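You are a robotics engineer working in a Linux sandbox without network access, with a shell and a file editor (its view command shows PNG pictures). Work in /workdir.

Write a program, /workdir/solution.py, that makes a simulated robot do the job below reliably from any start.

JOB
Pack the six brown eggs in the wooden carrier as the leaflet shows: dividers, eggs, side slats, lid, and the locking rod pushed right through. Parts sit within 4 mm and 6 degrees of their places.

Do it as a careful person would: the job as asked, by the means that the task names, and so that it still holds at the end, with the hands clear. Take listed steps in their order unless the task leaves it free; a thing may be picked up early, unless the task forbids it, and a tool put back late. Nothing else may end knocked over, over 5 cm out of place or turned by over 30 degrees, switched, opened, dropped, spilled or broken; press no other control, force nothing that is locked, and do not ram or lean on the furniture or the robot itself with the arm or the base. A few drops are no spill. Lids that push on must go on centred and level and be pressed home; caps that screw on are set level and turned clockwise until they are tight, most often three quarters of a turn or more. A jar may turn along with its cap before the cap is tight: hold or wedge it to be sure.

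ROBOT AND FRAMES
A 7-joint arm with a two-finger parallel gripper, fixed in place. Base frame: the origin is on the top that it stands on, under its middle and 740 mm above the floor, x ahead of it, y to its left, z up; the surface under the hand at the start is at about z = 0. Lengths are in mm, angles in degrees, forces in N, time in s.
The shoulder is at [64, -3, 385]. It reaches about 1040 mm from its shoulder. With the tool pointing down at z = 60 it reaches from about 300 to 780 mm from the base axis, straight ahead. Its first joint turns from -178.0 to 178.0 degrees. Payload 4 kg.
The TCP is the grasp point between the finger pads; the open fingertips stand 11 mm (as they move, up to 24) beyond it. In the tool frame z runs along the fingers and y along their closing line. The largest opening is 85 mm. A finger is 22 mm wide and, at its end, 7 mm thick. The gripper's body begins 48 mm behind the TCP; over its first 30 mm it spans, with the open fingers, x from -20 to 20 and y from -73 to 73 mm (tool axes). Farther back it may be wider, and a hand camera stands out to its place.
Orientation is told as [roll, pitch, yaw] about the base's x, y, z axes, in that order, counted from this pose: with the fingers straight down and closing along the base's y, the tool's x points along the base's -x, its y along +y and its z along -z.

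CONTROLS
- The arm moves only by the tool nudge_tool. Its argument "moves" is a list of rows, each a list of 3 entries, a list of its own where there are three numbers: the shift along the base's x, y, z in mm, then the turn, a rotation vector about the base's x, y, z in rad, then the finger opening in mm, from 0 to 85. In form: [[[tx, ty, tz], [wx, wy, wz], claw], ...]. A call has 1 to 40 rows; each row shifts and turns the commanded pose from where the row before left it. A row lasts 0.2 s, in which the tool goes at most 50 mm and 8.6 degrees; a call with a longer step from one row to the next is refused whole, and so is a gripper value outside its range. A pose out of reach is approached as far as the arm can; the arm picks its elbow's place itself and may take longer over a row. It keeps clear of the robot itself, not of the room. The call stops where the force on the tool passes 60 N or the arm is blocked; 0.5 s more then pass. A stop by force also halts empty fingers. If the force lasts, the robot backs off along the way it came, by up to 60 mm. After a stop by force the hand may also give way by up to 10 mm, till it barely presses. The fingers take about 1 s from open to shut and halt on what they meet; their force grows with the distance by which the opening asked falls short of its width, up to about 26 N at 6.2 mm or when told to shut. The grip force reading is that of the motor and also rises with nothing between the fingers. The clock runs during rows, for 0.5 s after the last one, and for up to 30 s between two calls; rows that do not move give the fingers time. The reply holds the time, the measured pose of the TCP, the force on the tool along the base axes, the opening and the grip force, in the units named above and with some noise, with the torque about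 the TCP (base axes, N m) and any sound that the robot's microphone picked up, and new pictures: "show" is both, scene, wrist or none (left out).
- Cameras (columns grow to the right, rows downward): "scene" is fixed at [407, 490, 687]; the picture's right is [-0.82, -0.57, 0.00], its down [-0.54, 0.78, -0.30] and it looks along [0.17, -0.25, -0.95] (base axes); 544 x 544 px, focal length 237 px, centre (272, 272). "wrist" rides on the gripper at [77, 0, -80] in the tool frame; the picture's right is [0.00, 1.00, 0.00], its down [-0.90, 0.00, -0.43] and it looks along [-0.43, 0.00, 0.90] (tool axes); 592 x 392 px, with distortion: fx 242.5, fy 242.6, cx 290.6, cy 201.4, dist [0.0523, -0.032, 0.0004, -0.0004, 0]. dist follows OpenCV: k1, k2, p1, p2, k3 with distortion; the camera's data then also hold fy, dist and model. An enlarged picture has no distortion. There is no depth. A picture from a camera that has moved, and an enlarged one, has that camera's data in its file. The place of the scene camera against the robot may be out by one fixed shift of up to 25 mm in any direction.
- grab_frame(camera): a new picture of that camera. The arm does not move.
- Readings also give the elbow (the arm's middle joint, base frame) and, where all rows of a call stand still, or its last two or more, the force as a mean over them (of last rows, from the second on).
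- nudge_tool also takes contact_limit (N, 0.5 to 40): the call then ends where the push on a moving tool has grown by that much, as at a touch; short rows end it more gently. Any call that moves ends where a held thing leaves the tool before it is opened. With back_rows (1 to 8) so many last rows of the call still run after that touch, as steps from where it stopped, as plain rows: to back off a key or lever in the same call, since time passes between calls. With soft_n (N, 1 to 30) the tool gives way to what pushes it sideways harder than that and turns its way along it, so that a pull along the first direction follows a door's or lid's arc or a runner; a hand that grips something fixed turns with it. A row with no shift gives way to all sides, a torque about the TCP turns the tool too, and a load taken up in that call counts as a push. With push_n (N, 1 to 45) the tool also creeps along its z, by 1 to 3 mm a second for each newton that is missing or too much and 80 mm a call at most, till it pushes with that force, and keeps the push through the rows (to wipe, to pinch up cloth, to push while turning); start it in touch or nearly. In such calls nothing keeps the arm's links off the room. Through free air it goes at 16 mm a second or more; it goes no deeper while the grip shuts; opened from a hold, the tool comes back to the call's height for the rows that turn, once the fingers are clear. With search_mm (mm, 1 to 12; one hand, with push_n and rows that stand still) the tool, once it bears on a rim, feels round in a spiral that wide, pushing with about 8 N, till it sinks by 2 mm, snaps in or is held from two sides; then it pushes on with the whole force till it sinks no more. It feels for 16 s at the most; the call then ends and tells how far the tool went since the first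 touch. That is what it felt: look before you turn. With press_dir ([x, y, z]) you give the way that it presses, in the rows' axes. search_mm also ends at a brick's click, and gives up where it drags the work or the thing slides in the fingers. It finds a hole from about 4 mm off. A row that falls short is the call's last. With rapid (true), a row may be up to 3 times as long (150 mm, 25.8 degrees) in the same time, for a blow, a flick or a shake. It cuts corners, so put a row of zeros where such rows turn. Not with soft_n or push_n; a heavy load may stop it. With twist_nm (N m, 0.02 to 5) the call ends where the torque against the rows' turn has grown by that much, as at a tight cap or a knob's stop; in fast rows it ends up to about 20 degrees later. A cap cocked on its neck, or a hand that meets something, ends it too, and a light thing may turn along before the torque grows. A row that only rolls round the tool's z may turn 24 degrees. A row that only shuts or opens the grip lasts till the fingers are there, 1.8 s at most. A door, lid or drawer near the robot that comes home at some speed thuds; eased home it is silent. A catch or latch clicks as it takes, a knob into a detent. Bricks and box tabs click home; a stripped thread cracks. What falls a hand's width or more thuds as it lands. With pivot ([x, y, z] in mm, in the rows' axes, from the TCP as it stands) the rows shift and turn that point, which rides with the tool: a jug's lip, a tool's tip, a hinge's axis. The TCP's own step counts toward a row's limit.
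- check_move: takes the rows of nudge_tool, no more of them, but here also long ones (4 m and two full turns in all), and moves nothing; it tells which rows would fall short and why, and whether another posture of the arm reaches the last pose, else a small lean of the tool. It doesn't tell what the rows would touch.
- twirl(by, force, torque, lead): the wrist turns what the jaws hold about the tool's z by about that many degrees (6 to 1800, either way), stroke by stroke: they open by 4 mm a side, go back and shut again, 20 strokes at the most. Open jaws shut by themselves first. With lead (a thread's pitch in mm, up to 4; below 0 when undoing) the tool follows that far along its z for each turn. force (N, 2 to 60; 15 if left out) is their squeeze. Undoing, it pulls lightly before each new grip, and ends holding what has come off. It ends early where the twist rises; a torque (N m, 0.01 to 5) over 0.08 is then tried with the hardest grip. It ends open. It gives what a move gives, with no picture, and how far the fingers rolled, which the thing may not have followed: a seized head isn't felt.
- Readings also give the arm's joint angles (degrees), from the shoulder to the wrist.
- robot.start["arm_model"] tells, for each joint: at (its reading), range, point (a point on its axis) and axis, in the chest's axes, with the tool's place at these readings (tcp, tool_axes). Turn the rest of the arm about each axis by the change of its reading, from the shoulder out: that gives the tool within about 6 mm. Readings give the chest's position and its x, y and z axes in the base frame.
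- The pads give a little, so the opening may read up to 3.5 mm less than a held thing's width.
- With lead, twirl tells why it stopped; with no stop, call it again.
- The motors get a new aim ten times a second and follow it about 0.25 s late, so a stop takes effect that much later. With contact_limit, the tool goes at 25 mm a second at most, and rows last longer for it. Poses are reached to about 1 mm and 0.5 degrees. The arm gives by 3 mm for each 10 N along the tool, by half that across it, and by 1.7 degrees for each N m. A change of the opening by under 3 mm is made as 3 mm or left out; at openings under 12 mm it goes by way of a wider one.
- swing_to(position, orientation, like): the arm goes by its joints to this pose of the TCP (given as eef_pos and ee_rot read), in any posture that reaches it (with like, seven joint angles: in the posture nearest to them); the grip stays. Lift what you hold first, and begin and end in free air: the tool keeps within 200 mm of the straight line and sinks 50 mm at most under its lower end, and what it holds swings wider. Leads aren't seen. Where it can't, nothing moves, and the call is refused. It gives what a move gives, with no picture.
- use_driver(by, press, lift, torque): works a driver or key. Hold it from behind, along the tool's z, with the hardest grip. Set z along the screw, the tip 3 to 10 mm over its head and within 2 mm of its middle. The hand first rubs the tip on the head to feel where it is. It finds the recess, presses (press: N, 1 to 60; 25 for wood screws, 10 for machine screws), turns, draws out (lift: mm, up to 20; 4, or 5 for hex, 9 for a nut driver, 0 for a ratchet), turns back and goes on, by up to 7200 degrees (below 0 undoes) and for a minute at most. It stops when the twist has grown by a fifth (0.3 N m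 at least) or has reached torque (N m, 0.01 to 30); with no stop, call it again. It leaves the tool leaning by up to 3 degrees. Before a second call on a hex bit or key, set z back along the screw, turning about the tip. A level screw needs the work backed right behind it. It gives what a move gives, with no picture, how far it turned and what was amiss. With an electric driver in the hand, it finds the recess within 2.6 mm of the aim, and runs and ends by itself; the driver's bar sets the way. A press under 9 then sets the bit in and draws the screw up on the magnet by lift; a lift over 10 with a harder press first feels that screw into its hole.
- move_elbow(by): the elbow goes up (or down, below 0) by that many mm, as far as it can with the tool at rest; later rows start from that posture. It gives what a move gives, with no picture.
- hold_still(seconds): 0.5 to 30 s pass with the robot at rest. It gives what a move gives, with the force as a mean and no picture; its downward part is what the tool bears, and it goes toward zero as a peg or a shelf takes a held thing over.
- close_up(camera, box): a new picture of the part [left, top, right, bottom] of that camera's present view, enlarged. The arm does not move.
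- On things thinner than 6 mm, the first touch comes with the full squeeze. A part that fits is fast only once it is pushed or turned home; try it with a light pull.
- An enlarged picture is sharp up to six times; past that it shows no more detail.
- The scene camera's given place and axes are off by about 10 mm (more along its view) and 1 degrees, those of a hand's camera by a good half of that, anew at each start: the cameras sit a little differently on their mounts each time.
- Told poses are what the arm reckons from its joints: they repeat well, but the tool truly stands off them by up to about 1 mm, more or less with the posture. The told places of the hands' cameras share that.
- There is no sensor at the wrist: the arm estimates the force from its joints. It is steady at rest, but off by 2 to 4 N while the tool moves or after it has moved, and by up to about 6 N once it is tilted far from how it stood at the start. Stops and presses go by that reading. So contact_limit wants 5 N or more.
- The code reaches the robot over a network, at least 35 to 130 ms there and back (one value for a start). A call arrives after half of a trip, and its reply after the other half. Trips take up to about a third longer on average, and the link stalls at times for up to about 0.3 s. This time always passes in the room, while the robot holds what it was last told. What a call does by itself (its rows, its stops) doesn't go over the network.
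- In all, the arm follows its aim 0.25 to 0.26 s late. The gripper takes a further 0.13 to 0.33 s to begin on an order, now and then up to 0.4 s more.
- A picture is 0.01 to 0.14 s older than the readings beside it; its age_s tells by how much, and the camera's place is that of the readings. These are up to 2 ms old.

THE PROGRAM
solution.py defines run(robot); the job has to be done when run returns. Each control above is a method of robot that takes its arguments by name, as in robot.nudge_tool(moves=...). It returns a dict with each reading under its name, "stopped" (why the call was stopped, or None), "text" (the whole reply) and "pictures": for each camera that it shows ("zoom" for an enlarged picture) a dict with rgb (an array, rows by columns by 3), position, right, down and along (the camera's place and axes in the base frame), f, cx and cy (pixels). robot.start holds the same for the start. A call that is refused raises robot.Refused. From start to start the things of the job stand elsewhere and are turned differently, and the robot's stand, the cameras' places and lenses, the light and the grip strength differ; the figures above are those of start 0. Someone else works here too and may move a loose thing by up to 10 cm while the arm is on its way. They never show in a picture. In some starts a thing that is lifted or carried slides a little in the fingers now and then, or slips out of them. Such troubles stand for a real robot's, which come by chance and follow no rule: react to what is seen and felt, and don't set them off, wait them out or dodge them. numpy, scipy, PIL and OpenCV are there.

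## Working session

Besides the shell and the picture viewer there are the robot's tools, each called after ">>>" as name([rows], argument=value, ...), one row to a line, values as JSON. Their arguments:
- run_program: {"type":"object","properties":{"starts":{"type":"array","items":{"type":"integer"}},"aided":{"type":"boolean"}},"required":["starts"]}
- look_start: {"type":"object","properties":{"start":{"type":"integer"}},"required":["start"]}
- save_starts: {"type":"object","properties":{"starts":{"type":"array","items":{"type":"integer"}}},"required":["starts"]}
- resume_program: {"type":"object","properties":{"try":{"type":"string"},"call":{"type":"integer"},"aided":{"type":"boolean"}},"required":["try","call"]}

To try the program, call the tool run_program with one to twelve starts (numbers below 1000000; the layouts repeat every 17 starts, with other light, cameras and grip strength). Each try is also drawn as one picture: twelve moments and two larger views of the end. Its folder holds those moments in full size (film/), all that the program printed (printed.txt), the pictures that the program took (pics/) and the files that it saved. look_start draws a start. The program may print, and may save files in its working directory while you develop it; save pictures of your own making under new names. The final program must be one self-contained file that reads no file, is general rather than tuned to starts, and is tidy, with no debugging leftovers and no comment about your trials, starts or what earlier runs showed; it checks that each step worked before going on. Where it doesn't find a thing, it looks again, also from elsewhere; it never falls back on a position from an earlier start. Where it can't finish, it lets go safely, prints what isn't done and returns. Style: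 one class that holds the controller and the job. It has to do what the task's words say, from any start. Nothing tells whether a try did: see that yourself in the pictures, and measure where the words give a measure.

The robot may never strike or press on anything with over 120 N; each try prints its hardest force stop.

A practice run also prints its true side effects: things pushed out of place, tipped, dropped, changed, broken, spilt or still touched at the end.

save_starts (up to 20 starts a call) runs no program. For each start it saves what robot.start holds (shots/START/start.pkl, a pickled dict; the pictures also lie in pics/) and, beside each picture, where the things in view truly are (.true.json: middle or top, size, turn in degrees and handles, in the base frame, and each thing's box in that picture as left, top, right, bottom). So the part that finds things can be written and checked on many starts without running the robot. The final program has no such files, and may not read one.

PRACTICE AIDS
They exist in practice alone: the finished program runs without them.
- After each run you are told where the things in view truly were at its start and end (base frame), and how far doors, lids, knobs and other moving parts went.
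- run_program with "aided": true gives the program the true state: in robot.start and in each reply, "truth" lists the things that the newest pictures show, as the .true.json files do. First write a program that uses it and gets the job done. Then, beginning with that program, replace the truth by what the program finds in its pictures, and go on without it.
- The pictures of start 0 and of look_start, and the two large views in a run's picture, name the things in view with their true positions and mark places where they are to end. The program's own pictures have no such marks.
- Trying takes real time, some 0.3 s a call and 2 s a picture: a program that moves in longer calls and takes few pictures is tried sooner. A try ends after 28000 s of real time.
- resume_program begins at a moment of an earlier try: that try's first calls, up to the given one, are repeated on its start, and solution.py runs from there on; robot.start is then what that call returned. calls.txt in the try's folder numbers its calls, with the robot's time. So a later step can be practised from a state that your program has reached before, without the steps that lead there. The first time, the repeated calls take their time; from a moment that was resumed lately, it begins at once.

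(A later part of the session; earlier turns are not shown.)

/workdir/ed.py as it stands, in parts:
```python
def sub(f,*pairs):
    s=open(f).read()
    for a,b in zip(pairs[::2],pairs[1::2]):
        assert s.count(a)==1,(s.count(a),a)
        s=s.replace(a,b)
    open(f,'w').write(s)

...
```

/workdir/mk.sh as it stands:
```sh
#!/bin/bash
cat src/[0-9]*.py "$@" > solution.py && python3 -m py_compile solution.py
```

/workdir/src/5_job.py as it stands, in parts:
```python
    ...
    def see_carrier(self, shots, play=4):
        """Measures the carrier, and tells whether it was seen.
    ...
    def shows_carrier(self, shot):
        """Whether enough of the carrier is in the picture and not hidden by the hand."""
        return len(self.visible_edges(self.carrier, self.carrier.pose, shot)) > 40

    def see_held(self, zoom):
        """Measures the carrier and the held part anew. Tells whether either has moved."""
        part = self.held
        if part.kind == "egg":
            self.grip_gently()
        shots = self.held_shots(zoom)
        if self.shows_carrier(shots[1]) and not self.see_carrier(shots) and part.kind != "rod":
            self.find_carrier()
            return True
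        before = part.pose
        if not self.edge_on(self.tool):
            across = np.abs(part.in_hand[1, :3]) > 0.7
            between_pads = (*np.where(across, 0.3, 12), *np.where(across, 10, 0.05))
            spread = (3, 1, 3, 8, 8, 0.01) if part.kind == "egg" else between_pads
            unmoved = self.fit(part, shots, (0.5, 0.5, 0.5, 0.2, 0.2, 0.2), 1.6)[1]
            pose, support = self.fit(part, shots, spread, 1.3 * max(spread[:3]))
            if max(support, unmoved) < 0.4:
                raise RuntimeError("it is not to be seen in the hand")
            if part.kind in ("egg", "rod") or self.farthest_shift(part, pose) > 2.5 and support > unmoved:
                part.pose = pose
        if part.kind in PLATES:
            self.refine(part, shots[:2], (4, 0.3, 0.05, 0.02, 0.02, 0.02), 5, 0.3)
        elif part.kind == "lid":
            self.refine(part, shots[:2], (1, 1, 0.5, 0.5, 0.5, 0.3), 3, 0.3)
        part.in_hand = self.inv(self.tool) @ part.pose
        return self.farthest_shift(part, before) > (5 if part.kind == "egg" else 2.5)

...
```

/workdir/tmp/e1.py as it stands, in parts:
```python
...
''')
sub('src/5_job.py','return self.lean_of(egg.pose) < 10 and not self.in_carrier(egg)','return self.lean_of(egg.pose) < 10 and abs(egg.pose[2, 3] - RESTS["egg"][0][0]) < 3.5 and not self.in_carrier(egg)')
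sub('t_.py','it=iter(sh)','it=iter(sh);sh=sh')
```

>>> run_program(starts=[112,115,114,110], aided=true)

```text
start 112: the program ran to its end; ended at 586 s after 275 calls; force stops 0; side effects: none; picture: runs/033_start112/film.png
truly, at the start (base frame, mm): egg carrier middle [488.0, 32.0, 64.0], turned 47.0 degrees; long divider middle [332.0, -226.0, 24.0], turned 44.0 degrees; short divider middle [388.0, -283.0, 24.0], turned 44.0 degrees; side slat middle [304.0, -197.0, 26.0], turned 44.0 degrees; short divider middle [360.0, -254.0, 24.0], turned 44.0 degrees; side slat middle [276.0, -169.0, 26.0], turned 44.0 degrees; brown egg middle [692.0, 107.0, 37.0], turned 45.0 degrees; brown egg middle [745.0, 160.0, 37.0], turned 45.0 degrees; brown egg middle [798.0, 212.0, 37.0], turned 45.0 degrees; brown egg middle [745.0, 53.0, 37.0], turned 45.0 degrees; brown egg middle [798.0, 106.0, 37.0], turned 45.0 degrees; brown egg middle [851.0, 159.0, 37.0], turned 45.0 degrees; carrier lid middle [685.0, 340.0, 15.0], turned 53.0 degrees; locking rod middle [227.0, -60.0, 28.0], turned -21.0 degrees; slotted board middle [332.0, -226.0, 9.0], turned 44.0 degrees
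truly, at the end (base frame, mm): egg carrier middle [498.0, 42.0, 64.0], turned 46.0 degrees; long divider middle [332.0, -226.0, 24.0], turned 44.0 degrees; short divider middle [388.0, -283.0, 24.0], turned 44.0 degrees; side slat middle [304.0, -197.0, 26.0], turned 44.0 degrees; short divider middle [360.0, -254.0, 24.0], turned 44.0 degrees; side slat middle [276.0, -169.0, 26.0], turned 44.0 degrees; brown egg middle [692.0, 107.0, 37.0], turned 45.0 degrees; brown egg middle [745.0, 160.0, 37.0], turned 45.0 degrees; brown egg middle [798.0, 212.0, 37.0], turned 45.0 degrees; brown egg middle [745.0, 53.0, 37.0], turned 45.0 degrees; brown egg middle [798.0, 106.0, 37.0], turned 45.0 degrees; brown egg middle [851.0, 159.0, 37.0], turned 45.0 degrees; carrier lid middle [498.0, 42.0, 87.0], turned 46.0 degrees; locking rod middle [495.0, 39.0, 109.0], turned 136.0 degrees; carrier leaflet middle [386.0, 352.0, 133.0], turned 50.0 degrees; rod rest middle [226.0, -61.0, 15.0], turned 69.0 degrees

start 115: the program ran to its end; ended at 624 s after 319 calls; force stops 0; side effects: none; picture: runs/033_start115/film.png
truly, at the start (base frame, mm): egg carrier middle [487.0, 75.0, 64.0], turned 68.0 degrees; long divider middle [300.0, -199.0, 24.0], turned 43.0 degrees; short divider middle [354.0, -258.0, 24.0], turned 43.0 degrees; side slat middle [273.0, -169.0, 26.0], turned 43.0 degrees; short divider middle [327.0, -228.0, 24.0], turned 43.0 degrees; side slat middle [246.0, -140.0, 26.0], turned 43.0 degrees; brown egg middle [665.0, 166.0, 37.0], turned 55.0 degrees; brown egg middle [708.0, 227.0, 37.0], turned 55.0 degrees; brown egg middle [752.0, 288.0, 37.0], turned 55.0 degrees; brown egg middle [726.0, 123.0, 37.0], turned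 55.0 degrees; brown egg middle [770.0, 184.0, 37.0], turned 55.0 degrees; brown egg middle [813.0, 245.0, 37.0], turned 55.0 degrees; carrier lid middle [604.0, 343.0, 15.0], turned 42.0 degrees; locking rod middle [225.0, 14.0, 28.0], turned -48.0 degrees; carrier leaflet middle [281.0, 326.0, 133.0], turned 48.0 degrees
truly, at the end (base frame, mm): egg carrier middle [493.0, 89.0, 64.0], turned 68.0 degrees; long divider middle [300.0, -199.0, 24.0], turned 43.0 degrees; short divider middle [354.0, -258.0, 24.0], turned 43.0 degrees; side slat middle [273.0, -169.0, 26.0], turned 43.0 degrees; short divider middle [327.0, -228.0, 24.0], turned 43.0 degrees; side slat middle [246.0, -140.0, 26.0], turned 43.0 degrees; brown egg middle [665.0, 166.0, 37.0], turned 55.0 degrees; brown egg middle [708.0, 227.0, 37.0], turned 55.0 degrees; brown egg middle [752.0, 288.0, 37.0], turned 55.0 degrees; brown egg middle [726.0, 123.0, 37.0], turned 55.0 degrees; brown egg middle [770.0, 184.0, 37.0], turned 55.0 degrees; brown egg middle [813.0, 245.0, 37.0], turned 55.0 degrees; carrier lid middle [494.0, 89.0, 87.0], turned 68.0 degrees; locking rod middle [491.0, 84.0, 109.0], turned 158.0 degrees; carrier leaflet middle [281.0, 326.0, 133.0], turned 48.0 degrees; rod rest middle [225.0, 13.0, 15.0], turned 42.0 degrees

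start 114: the program ran to its end; ended at 573 s after 269 calls; force stops 0; side effects: none; picture: runs/033_start114/film.png
truly, at the start (base frame, mm): egg carrier middle [468.0, 121.0, 64.0], turned 47.0 degrees; long divider middle [340.0, -176.0, 24.0], turned 59.0 degrees; short divider middle [409.0, -217.0, 24.0], turned 59.0 degrees; side slat middle [305.0, -156.0, 26.0], turned 59.0 degrees; short divider middle [374.0, -196.0, 24.0], turned 59.0 degrees; side slat middle [271.0, -135.0, 26.0], turned 59.0 degrees; brown egg middle [636.0, 167.0, 37.0], turned 45.0 degrees; brown egg middle [689.0, 220.0, 37.0], turned 45.0 degrees; brown egg middle [743.0, 273.0, 37.0], turned 45.0 degrees; brown egg middle [689.0, 114.0, 37.0], turned 45.0 degrees; brown egg middle [742.0, 167.0, 37.0], turned 45.0 degrees; brown egg middle [796.0, 219.0, 37.0], turned 45.0 degrees; carrier lid middle [633.0, 361.0, 15.0], turned 38.0 degrees; locking rod middle [257.0, -40.0, 28.0], turned -45.0 degrees; egg board middle [715.0, 193.0, 7.0], turned 45.0 degrees; slotted board middle [340.0, -176.0, 9.0], turned 59.0 degrees
truly, at the end (base frame, mm): egg carrier middle [477.0, 129.0, 64.0], turned 46.0 degrees; long divider middle [340.0, -176.0, 24.0], turned 59.0 degrees; short divider middle [409.0, -217.0, 24.0], turned 59.0 degrees; side slat middle [305.0, -156.0, 26.0], turned 59.0 degrees; short divider middle [374.0, -196.0, 24.0], turned 59.0 degrees; side slat middle [271.0, -135.0, 26.0], turned 59.0 degrees; brown egg middle [636.0, 167.0, 37.0], turned 45.0 degrees; brown egg middle [689.0, 220.0, 37.0], turned 45.0 degrees; brown egg middle [743.0, 273.0, 37.0], turned 45.0 degrees; brown egg middle [689.0, 114.0, 37.0], turned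 45.0 degrees; brown egg middle [742.0, 167.0, 37.0], turned 45.0 degrees; brown egg middle [796.0, 219.0, 37.0], turned 45.0 degrees; carrier lid middle [477.0, 129.0, 87.0], turned 46.0 degrees; locking rod middle [474.0, 126.0, 109.0], turned 136.0 degrees; carrier leaflet middle [268.0, 300.0, 133.0], turned 41.0 degrees; egg board middle [715.0, 193.0, 7.0], turned 45.0 degrees

start 110: the program ran to its end; ended at 600 s after 271 calls; force stops 0; side effects: none; picture: runs/033_start110/film.png
truly, at the start (base frame, mm): egg carrier middle [470.0, 81.0, 64.0], turned 24.0 degrees; long divider middle [319.0, -140.0, 24.0], turned 29.0 degrees; short divider middle [358.0, -210.0, 24.0], turned 29.0 degrees; side slat middle [299.0, -105.0, 26.0], turned 29.0 degrees; short divider middle [338.0, -175.0, 24.0], turned 29.0 degrees; side slat middle [279.0, -71.0, 26.0], turned 29.0 degrees; brown egg middle [642.0, 147.0, 37.0], turned 49.0 degrees; brown egg middle [691.0, 203.0, 37.0], turned 49.0 degrees; brown egg middle [741.0, 259.0, 37.0], turned 49.0 degrees; brown egg middle [698.0, 97.0, 37.0], turned 49.0 degrees; brown egg middle [748.0, 153.0, 37.0], turned 49.0 degrees; brown egg middle [797.0, 210.0, 37.0], turned 49.0 degrees; carrier lid middle [626.0, 390.0, 15.0], turned 21.0 degrees; locking rod middle [227.0, 25.0, 28.0], turned -43.0 degrees; slotted board middle [319.0, -140.0, 9.0], turned 29.0 degrees; egg board middle [719.0, 178.0, 7.0], turned 49.0 degrees
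truly, at the end (base frame, mm): egg carrier middle [481.0, 85.0, 64.0], turned 23.0 degrees; long divider middle [319.0, -140.0, 24.0], turned 29.0 degrees; short divider middle [358.0, -210.0, 24.0], turned 29.0 degrees; side slat middle [299.0, -105.0, 26.0], turned 29.0 degrees; short divider middle [338.0, -175.0, 24.0], turned 29.0 degrees; side slat middle [279.0, -71.0, 26.0], turned 29.0 degrees; brown egg middle [642.0, 147.0, 37.0], turned 49.0 degrees; brown egg middle [691.0, 203.0, 37.0], turned 49.0 degrees; brown egg middle [741.0, 259.0, 37.0], turned 49.0 degrees; brown egg middle [698.0, 97.0, 37.0], turned 49.0 degrees; brown egg middle [748.0, 153.0, 37.0], turned 49.0 degrees; brown egg middle [797.0, 210.0, 37.0], turned 49.0 degrees; carrier lid middle [481.0, 86.0, 87.0], turned 23.0 degrees; locking rod middle [476.0, 84.0, 109.0], turned 113.0 degrees; carrier leaflet middle [238.0, 292.0, 133.0], turned 49.0 degrees; rod rest middle [226.0, 25.0, 15.0], turned 47.0 degrees
```

```bash
cd /workdir; python3 ev.py 033 400; grep -h "edges" runs/033*/printed.txt | tr -d '\n'; python3 - <<'E'
from ed import *
sub("src/5_job.py",'''        if self.shows_carrier(shots[1]) and not self.see_carrier(shots) and part.kind != "rod":
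''','''        if part.kind == "rod":
            if self.shows_carrier(shots[1]):
                self.see_carrier(shots)
        elif not self.see_carrier(shots):
''')
E
cat > var.py <<'E'
KINDS = ("long", "short", "egg", "slat", "lid", "rod")
ORACLE = False
SEED = 0
LOW = False
DROPS = {}
E
./mk.sh tail.py var.py; echo
```

```text
033_start110/printed.txt +lid116 FED False FED True FED True T190:injected. [388,45,108]y-157t98 T248:injected. [476,84,109]y113t90 +rod270 DONE
033_start112/printed.txt +lid116 FED False FED True FED True T197:injected. [427,-31,108]y176t99 T253:injected. [495,39,109]y136t90 +rod274 DONE
033_start114/printed.txt +lid114 FED False FED True FED True T193:injected. [406,56,108]y176t99 T251:injected. [474,126,109]y136t90 +rod268 DONE
033_start115/printed.txt +lid113 FED False FED False FED True FED True T215:injected. [452,-11,108]y-163t99 T280:injected. [489,78,109]y158t90 +rod318 DONE
  edges 0  edges 6  edges 254  edges 209  edges 132  edges 132  edges 132  edges 92
```

>>> run_program(starts=[114,120,121,122,123,124,125,126], aided=true)

```text
start 114: the program ran to its end; ended at 1187 s after 698 calls; force stops 0; side effects: none; picture: runs/034_start114/film.png
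truly, at the start (base frame, mm): egg carrier middle [468.0, 121.0, 64.0], turned 47.0 degrees; long divider middle [340.0, -176.0, 24.0], turned 59.0 degrees; short divider middle [409.0, -217.0, 24.0], turned 59.0 degrees; side slat middle [305.0, -156.0, 26.0], turned 59.0 degrees; short divider middle [374.0, -196.0, 24.0], turned 59.0 degrees; side slat middle [271.0, -135.0, 26.0], turned 59.0 degrees; brown egg middle [636.0, 167.0, 37.0], turned 45.0 degrees; brown egg middle [689.0, 220.0, 37.0], turned 45.0 degrees; brown egg middle [743.0, 273.0, 37.0], turned 45.0 degrees; brown egg middle [689.0, 114.0, 37.0], turned 45.0 degrees; brown egg middle [742.0, 167.0, 37.0], turned 45.0 degrees; brown egg middle [796.0, 219.0, 37.0], turned 45.0 degrees; carrier lid middle [633.0, 361.0, 15.0], turned 38.0 degrees; locking rod middle [257.0, -40.0, 28.0], turned -45.0 degrees; egg board middle [715.0, 193.0, 7.0], turned 45.0 degrees; slotted board middle [340.0, -176.0, 9.0], turned 59.0 degrees
truly, at the end (base frame, mm): egg carrier middle [468.0, 121.0, 64.0], turned 47.0 degrees; side slat middle [424.0, 162.0, 56.0], turned 47.0 degrees; carrier lid middle [468.0, 120.0, 87.0], turned 47.0 degrees; locking rod middle [466.0, 117.0, 109.0], turned 137.0 degrees; carrier leaflet middle [268.0, 300.0, 133.0], turned 41.0 degrees; rod rest middle [256.0, -41.0, 15.0], turned 45.0 degrees; egg board middle [715.0, 193.0, 7.0], turned 45.0 degrees; slotted board middle [340.0, -176.0, 9.0], turned 59.0 degrees

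start 120: the program ran to its end; ended at 12833 s after 8147 calls; force stops 0; side effects: none; picture: runs/034_start120/film.png
truly, at the start (base frame, mm): egg carrier middle [451.0, 47.0, 64.0], turned 51.0 degrees; long divider middle [326.0, -171.0, 24.0], turned 49.0 degrees; short divider middle [387.0, -223.0, 24.0], turned 49.0 degrees; side slat middle [296.0, -145.0, 26.0], turned 49.0 degrees; short divider middle [356.0, -197.0, 24.0], turned 49.0 degrees; side slat middle [265.0, -119.0, 26.0], turned 49.0 degrees; brown egg middle [648.0, 183.0, 37.0], turned 32.0 degrees; brown egg middle [712.0, 222.0, 37.0], turned 32.0 degrees; brown egg middle [776.0, 261.0, 37.0], turned 32.0 degrees; brown egg middle [687.0, 119.0, 37.0], turned 32.0 degrees; brown egg middle [751.0, 158.0, 37.0], turned 32.0 degrees; brown egg middle [815.0, 197.0, 37.0], turned 32.0 degrees; carrier lid middle [628.0, 348.0, 15.0], turned 45.0 degrees; locking rod middle [252.0, 22.0, 28.0], turned -48.0 degrees; carrier leaflet middle [300.0, 288.0, 133.0], turned 46.0 degrees; rod rest middle [251.0, 21.0, 15.0], turned 42.0 degrees
truly, at the end (base frame, mm): egg carrier middle [487.0, 22.0, 64.0], turned 53.0 degrees; long divider middle [486.0, 21.0, 26.0], turned 53.0 degrees; short divider middle [504.0, 45.0, 26.0], turned -37.0 degrees; side slat middle [296.0, -145.0, 26.0], turned 49.0 degrees; short divider middle [469.0, -2.0, 26.0], turned -37.0 degrees; side slat middle [265.0, -119.0, 26.0], turned 49.0 degrees; brown egg middle [474.0, -43.0, 34.0], turned 74.0 degrees; brown egg middle [496.0, 83.0, 34.0], turned 97.0 degrees; brown egg middle [462.0, 41.0, 35.0], turned 61.0 degrees; brown egg middle [428.0, -8.0, 35.0], turned 8.0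 degrees; brown egg middle [509.0, 4.0, 35.0], turned 76.0 degrees; brown egg middle [544.0, 51.0, 35.0], turned -78.0 degrees; carrier lid middle [628.0, 348.0, 15.0], turned 45.0 degrees; locking rod middle [252.0, 22.0, 28.0], turned -48.0 degrees; egg board middle [731.0, 190.0, 7.0], turned 31.0 degrees

start 121: the program ran to its end; ended at 1544 s after 908 calls; force stops 0; side effects: none; picture: runs/034_start121/film.png
truly, at the start (base frame, mm): egg carrier middle [503.0, 100.0, 64.0], turned 40.0 degrees; long divider middle [360.0, -98.0, 24.0], turned 71.0 degrees; short divider middle [436.0, -124.0, 24.0], turned 71.0 degrees; side slat middle [322.0, -85.0, 26.0], turned 71.0 degrees; short divider middle [398.0, -111.0, 24.0], turned 71.0 degrees; side slat middle [284.0, -72.0, 26.0], turned 71.0 degrees; brown egg middle [679.0, 211.0, 37.0], turned 42.0 degrees; brown egg middle [735.0, 261.0, 37.0], turned 42.0 degrees; brown egg middle [791.0, 311.0, 37.0], turned 42.0 degrees; brown egg middle [729.0, 155.0, 37.0], turned 42.0 degrees; brown egg middle [785.0, 205.0, 37.0], turned 42.0 degrees; brown egg middle [841.0, 255.0, 37.0], turned 42.0 degrees; carrier lid middle [603.0, 317.0, 15.0], turned 44.0 degrees; locking rod middle [208.0, 0.0, 28.0], turned -42.0 degrees; carrier leaflet middle [307.0, 294.0, 133.0], turned 45.0 degrees; slotted board middle [360.0, -98.0, 9.0], turned 71.0 degrees
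truly, at the end (base frame, mm): egg carrier middle [503.0, 100.0, 64.0], turned 40.0 degrees; side slat middle [464.0, 146.0, 56.0], turned 40.0 degrees; carrier lid middle [504.0, 99.0, 87.0], turned 40.0 degrees; locking rod middle [500.0, 96.0, 109.0], turned 130.0 degrees; carrier leaflet middle [307.0, 294.0, 133.0], turned 45.0 degrees; slotted board middle [360.0, -98.0, 9.0], turned 71.0 degrees; rod rest middle [207.0, 0.0, 15.0], turned 48.0 degrees; egg board middle [760.0, 233.0, 7.0], turned 42.0 degrees

start 122: the program ran to its end; ended at 1242 s after 753 calls; force stops 0; side effects: none; picture: runs/034_start122/film.png
truly, at the start (base frame, mm): egg carrier middle [507.0, 86.0, 64.0], turned 52.0 degrees; long divider middle [378.0, -115.0, 24.0], turned 32.0 degrees; short divider middle [421.0, -183.0, 24.0], turned 32.0 degrees; side slat middle [357.0, -81.0, 26.0], turned 32.0 degrees; short divider middle [400.0, -149.0, 24.0], turned 32.0 degrees; side slat middle [335.0, -48.0, 26.0], turned 32.0 degrees; brown egg middle [685.0, 176.0, 37.0], turned 48.0 degrees; brown egg middle [735.0, 232.0, 37.0], turned 48.0 degrees; brown egg middle [786.0, 287.0, 37.0], turned 48.0 degrees; brown egg middle [740.0, 126.0, 37.0], turned 48.0 degrees; brown egg middle [791.0, 181.0, 37.0], turned 48.0 degrees; brown egg middle [841.0, 236.0, 37.0], turned 48.0 degrees; carrier lid middle [656.0, 356.0, 15.0], turned 44.0 degrees; locking rod middle [232.0, 16.0, 28.0], turned -56.0 degrees; carrier leaflet middle [316.0, 354.0, 133.0], turned 45.0 degrees
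truly, at the end (base frame, mm): egg carrier middle [507.0, 86.0, 64.0], turned 52.0 degrees; carrier lid middle [507.0, 86.0, 87.0], turned 52.0 degrees; locking rod middle [504.0, 83.0, 109.0], turned 142.0 degrees; carrier leaflet middle [316.0, 354.0, 133.0], turned 45.0 degrees; slotted board middle [378.0, -115.0, 9.0], turned 32.0 degrees; rod rest middle [230.0, 16.0, 15.0], turned 34.0 degrees; egg board middle [762.0, 206.0, 7.0], turned 48.0 degrees

start 123: the program ran to its end; ended at 1293 s after 781 calls; force stops 0; side effects: none; picture: runs/034_start123/film.png
truly, at the start (base frame, mm): egg carrier middle [483.0, 117.0, 64.0], turned 29.0 degrees; long divider middle [341.0, -148.0, 24.0], turned 71.0 degrees; short divider middle [417.0, -174.0, 24.0], turned 71.0 degrees; side slat middle [303.0, -136.0, 26.0], turned 71.0 degrees; short divider middle [379.0, -161.0, 24.0], turned 71.0 degrees; side slat middle [265.0, -123.0, 26.0], turned 71.0 degrees; brown egg middle [680.0, 198.0, 37.0], turned 46.0 degrees; brown egg middle [732.0, 251.0, 37.0], turned 46.0 degrees; brown egg middle [784.0, 305.0, 37.0], turned 46.0 degrees; brown egg middle [733.0, 145.0, 37.0], turned 46.0 degrees; brown egg middle [786.0, 199.0, 37.0], turned 46.0 degrees; brown egg middle [838.0, 252.0, 37.0], turned 46.0 degrees; carrier lid middle [634.0, 424.0, 15.0], turned 24.0 degrees; locking rod middle [200.0, -55.0, 28.0], turned -48.0 degrees; carrier leaflet middle [279.0, 254.0, 133.0], turned 51.0 degrees; rod rest middle [199.0, -55.0, 15.0], turned 42.0 degrees
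truly, at the end (base frame, mm): egg carrier middle [483.0, 116.0, 64.0], turned 29.0 degrees; side slat middle [454.0, 169.0, 56.0], turned -152.0 degrees; carrier lid middle [483.0, 116.0, 87.0], turned 29.0 degrees; locking rod middle [479.0, 115.0, 109.0], turned 119.0 degrees; carrier leaflet middle [279.0, 254.0, 133.0], turned 51.0 degrees; egg board middle [758.0, 225.0, 7.0], turned 46.0 degrees; slotted board middle [341.0, -149.0, 9.0], turned 71.0 degrees; rod rest middle [199.0, -55.0, 15.0], turned 42.0 degrees

start 124: the program ran to its end; ended at 1483 s after 941 calls; force stops 0; side effects: none; picture: runs/034_start124/film.png
truly, at the start (base frame, mm): egg carrier middle [447.0, 58.0, 64.0], turned 17.0 degrees; long divider middle [297.0, -185.0, 24.0], turned 47.0 degrees; short divider middle [355.0, -240.0, 24.0], turned 47.0 degrees; side slat middle [267.0, -158.0, 26.0], turned 47.0 degrees; short divider middle [326.0, -213.0, 24.0], turned 47.0 degrees; side slat middle [238.0, -131.0, 26.0], turned 47.0 degrees; brown egg middle [637.0, 171.0, 37.0], turned 35.0 degrees; brown egg middle [698.0, 214.0, 37.0], turned 35.0 degrees; brown egg middle [759.0, 257.0, 37.0], turned 35.0 degrees; brown egg middle [680.0, 110.0, 37.0], turned 35.0 degrees; brown egg middle [741.0, 153.0, 37.0], turned 35.0 degrees; brown egg middle [803.0, 196.0, 37.0], turned 35.0 degrees; carrier lid middle [613.0, 348.0, 15.0], turned 42.0 degrees; locking rod middle [186.0, -48.0, 28.0], turned -45.0 degrees; carrier leaflet middle [275.0, 283.0, 133.0], turned 46.0 degrees
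truly, at the end (base frame, mm): egg carrier middle [447.0, 59.0, 64.0], turned 17.0 degrees; side slat middle [464.0, 2.0, 56.0], turned 17.0 degrees; carrier lid middle [447.0, 59.0, 87.0], turned 17.0 degrees; locking rod middle [443.0, 58.0, 109.0], turned -74.0 degrees; carrier leaflet middle [275.0, 283.0, 133.0], turned 46.0 degrees; rod rest middle [185.0, -48.0, 15.0], turned 45.0 degrees; egg board middle [719.0, 183.0, 7.0], turned 35.0 degrees; slotted board middle [297.0, -185.0, 9.0], turned 47.0 degrees

start 125: the program ran to its end; ended at 1256 s after 682 calls; force stops 0; side effects: carrier egg6 on the floor; picture: runs/034_start125/film.png
truly, at the start (base frame, mm): egg carrier middle [486.0, 70.0, 64.0], turned 47.0 degrees; long divider middle [350.0, -117.0, 24.0], turned 25.0 degrees; short divider middle [384.0, -190.0, 24.0], turned 25.0 degrees; side slat middle [333.0, -81.0, 26.0], turned 25.0 degrees; short divider middle [367.0, -153.0, 24.0], turned 25.0 degrees; side slat middle [316.0, -45.0, 26.0], turned 25.0 degrees; brown egg middle [673.0, 204.0, 37.0], turned 47.0 degrees; brown egg middle [724.0, 259.0, 37.0], turned 47.0 degrees; brown egg middle [776.0, 313.0, 37.0], turned 47.0 degrees; brown egg middle [728.0, 153.0, 37.0], turned 47.0 degrees; brown egg middle [779.0, 207.0, 37.0], turned 47.0 degrees; brown egg middle [830.0, 262.0, 37.0], turned 47.0 degrees; carrier lid middle [563.0, 315.0, 15.0], turned 50.0 degrees; locking rod middle [237.0, 13.0, 28.0], turned -30.0 degrees; carrier leaflet middle [291.0, 348.0, 133.0], turned 44.0 degrees; egg board middle [751.0, 233.0, 7.0], turned 47.0 degrees
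truly, at the end (base frame, mm): egg carrier middle [485.0, 69.0, 64.0], turned 47.0 degrees; long divider middle [485.0, 69.0, 26.0], turned 46.0 degrees; short divider middle [505.0, 90.0, 26.0], turned -44.0 degrees; side slat middle [333.0, -81.0, 26.0], turned 25.0 degrees; short divider middle [465.0, 48.0, 26.0], turned -44.0 degrees; side slat middle [316.0, -45.0, 26.0], turned 25.0 degrees; brown egg middle [466.0, 7.0, 35.0], turned 73.0 degrees; brown egg middle [506.0, 49.0, 35.0], turned 72.0 degrees; brown egg middle [546.0, 91.0, 35.0], turned 71.0 degrees; brown egg middle [424.0, 47.0, 35.0], turned 80.0 degrees; brown egg middle [464.0, 89.0, 35.0], turned 78.0 degrees; carrier lid middle [563.0, 315.0, 15.0], turned 50.0 degrees; locking rod middle [237.0, 13.0, 28.0], turned -30.0 degrees; carrier leaflet middle [291.0, 348.0, 133.0], turned 44.0 degrees; rod rest middle [236.0, 12.0, 15.0], turned 60.0 degrees

start 126: the program ran to its end; ended at 1303 s after 804 calls; force stops 0; side effects: none; picture: runs/034_start126/film.png
truly, at the start (base frame, mm): egg carrier middle [493.0, 37.0, 64.0], turned 73.0 degrees; long divider middle [341.0, -186.0, 24.0], turned 50.0 degrees; short divider middle [402.0, -237.0, 24.0], turned 50.0 degrees; side slat middle [310.0, -160.0, 26.0], turned 50.0 degrees; short divider middle [372.0, -211.0, 24.0], turned 50.0 degrees; side slat middle [279.0, -134.0, 26.0], turned 50.0 degrees; brown egg middle [655.0, 153.0, 37.0], turned 50.0 degrees; brown egg middle [703.0, 210.0, 37.0], turned 50.0 degrees; brown egg middle [751.0, 268.0, 37.0], turned 50.0 degrees; brown egg middle [713.0, 105.0, 37.0], turned 50.0 degrees; brown egg middle [761.0, 163.0, 37.0], turned 50.0 degrees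; brown egg middle [808.0, 221.0, 37.0], turned 50.0 degrees; carrier lid middle [622.0, 341.0, 15.0], turned 43.0 degrees; locking rod middle [165.0, -91.0, 28.0], turned -44.0 degrees; slotted board middle [341.0, -186.0, 9.0], turned 50.0 degrees
truly, at the end (base frame, mm): egg carrier middle [495.0, 43.0, 64.0], turned 73.0 degrees; carrier lid middle [495.0, 43.0, 87.0], turned 73.0 degrees; locking rod middle [494.0, 39.0, 109.0], turned 163.0 degrees; carrier leaflet middle [297.0, 287.0, 133.0], turned 45.0 degrees; slotted board middle [341.0, -186.0, 9.0], turned 50.0 degrees; egg board middle [731.0, 186.0, 7.0], turned 50.0 degrees; rod rest middle [164.0, -92.0, 15.0], turned 46.0 degrees
```

```bash
cd /workdir; ./mk.sh; python3 ev.py 034 900
```

```text
034_start114/printed.txt +long107 +short146 +short190 +egg240 +egg283 +egg324 +egg369 +egg411 +egg457 +slat528 +slat570 +lid614 +rod697 DONE
034_start120/printed.txt +long102 +short152 +short192 +egg318 T518:keeps leaning in its cell. STAND633 [440,-18,35]y60t7 STAND665 T899:keeps leaning in its cell. [466,37,64]y57t0 +egg1021 +egg1128 T1329:keeps leaning in its cell. S [444,46,74]y61t15 +egg1551 T1747:keeps leaning in its cell. S STAND1925 T1941:fingers missed it. S [462,-32,34]y75t11 T2367:keeps leaning in its cell. S [526,62,75]y62t14 +egg2711 T2926:keeps leaning in its cell. [472,32,64]y56t0 T3151:keeps leaning in its cell. STAND3197 T3205:is no longer where was. [474,31,64]y55t0 T3433:keeps leaning in its cell. S STAND3514 T3524:fingers met something on their w STAND3568 T3579:fingers met something on their w [497,13,34]y79t12 STAND3623 T3634:fingers met something on their w [484,90,75]y57t8 +egg3698 +egg3793 +egg3888 T4120:keeps leaning in its cell. S +egg4198 [455,43,74]y64t10 T4428:keeps leaning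 in its cell. [479,28,64]y56t0 +egg4569 +egg46
034_start121/printed.txt +long107 SLIP@118z83 [487,90,175]y-25t180 +short204 +short241 +egg288 +egg334 +egg375 +egg420 +egg498 +egg542 +egg604 +slat676 SLIP@689z172 [343,-93,21]y68t90 LAY716 +slat801 +lid834 +rod907 DONE
034_start122/printed.txt +long107 +short142 +short180 +egg232 +egg274 +egg317 +egg362 +egg411 +egg458 +egg521 +slat589 +slat628 +lid672 +rod752 DONE
034_start123/printed.txt +long108 +short147 +short193 +egg243 +egg294 +egg336 +egg378 +egg423 +egg468 +egg529 +slat601 +slat646 +lid692 +rod780 DONE
034_start124/printed.txt +long101 +short143 +short181 +egg269 +egg309 +egg350 +egg391 +egg461 +egg503 +egg602 +egg667 +slat737 +slat774 SLIP@796z65 [447,59,175]y17t1 +lid859 +rod940 DONE
034_start125/printed.txt +long109 +short146 +short185 +egg235 +egg277 +egg320 +egg365 +egg443 SLIP@465z135 [873,-120,-721]y140t101 S Stopped: no egg was found. Not done: egg, side slat, side sl
034_start126/printed.txt +long100 +short134 +short175 +egg234 +egg280 +egg325 +egg375 +egg453 +egg507 +slat577 +slat619 +lid667 +rod803 DONE
```

```bash
cd /workdir; ls; ls runs | tail -12; wc -l src/*.py
```

```text
__pycache__
c1.py
devbase.py
devfit.py
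dump.py
ed.py
eg.py
eg2.py
eg3.py
eg4.py
eg5.py
el.sh
ev.py
ev.sh
exp_roll.py
f1.py
f2.py
fl.sh
fl2.sh
g1.py
g2.py
g3.py
g4.py
g5.py
h1.py
h2.py
lg.sh
mk.sh
mont.py
off.py
ov.py
pics
py
q1.py
q2.py
qh.py
rf.py
runs
shots
show.py
solution.py
src
st.py
start0
t1.py
t2.py
t2_.py
t3.py
t_.py
tail.py
tl.sh
tmp
tv.py
var.py
033_start110
033_start112
033_start114
033_start115
034_start114
034_start120
034_start121
034_start122
034_start123
034_start124
034_start125
034_start126
   326 src/1_head.py
   198 src/2_motion.py
   254 src/3_vision.py
   251 src/4_find.py
   781 src/5_job.py
  1810 total
```

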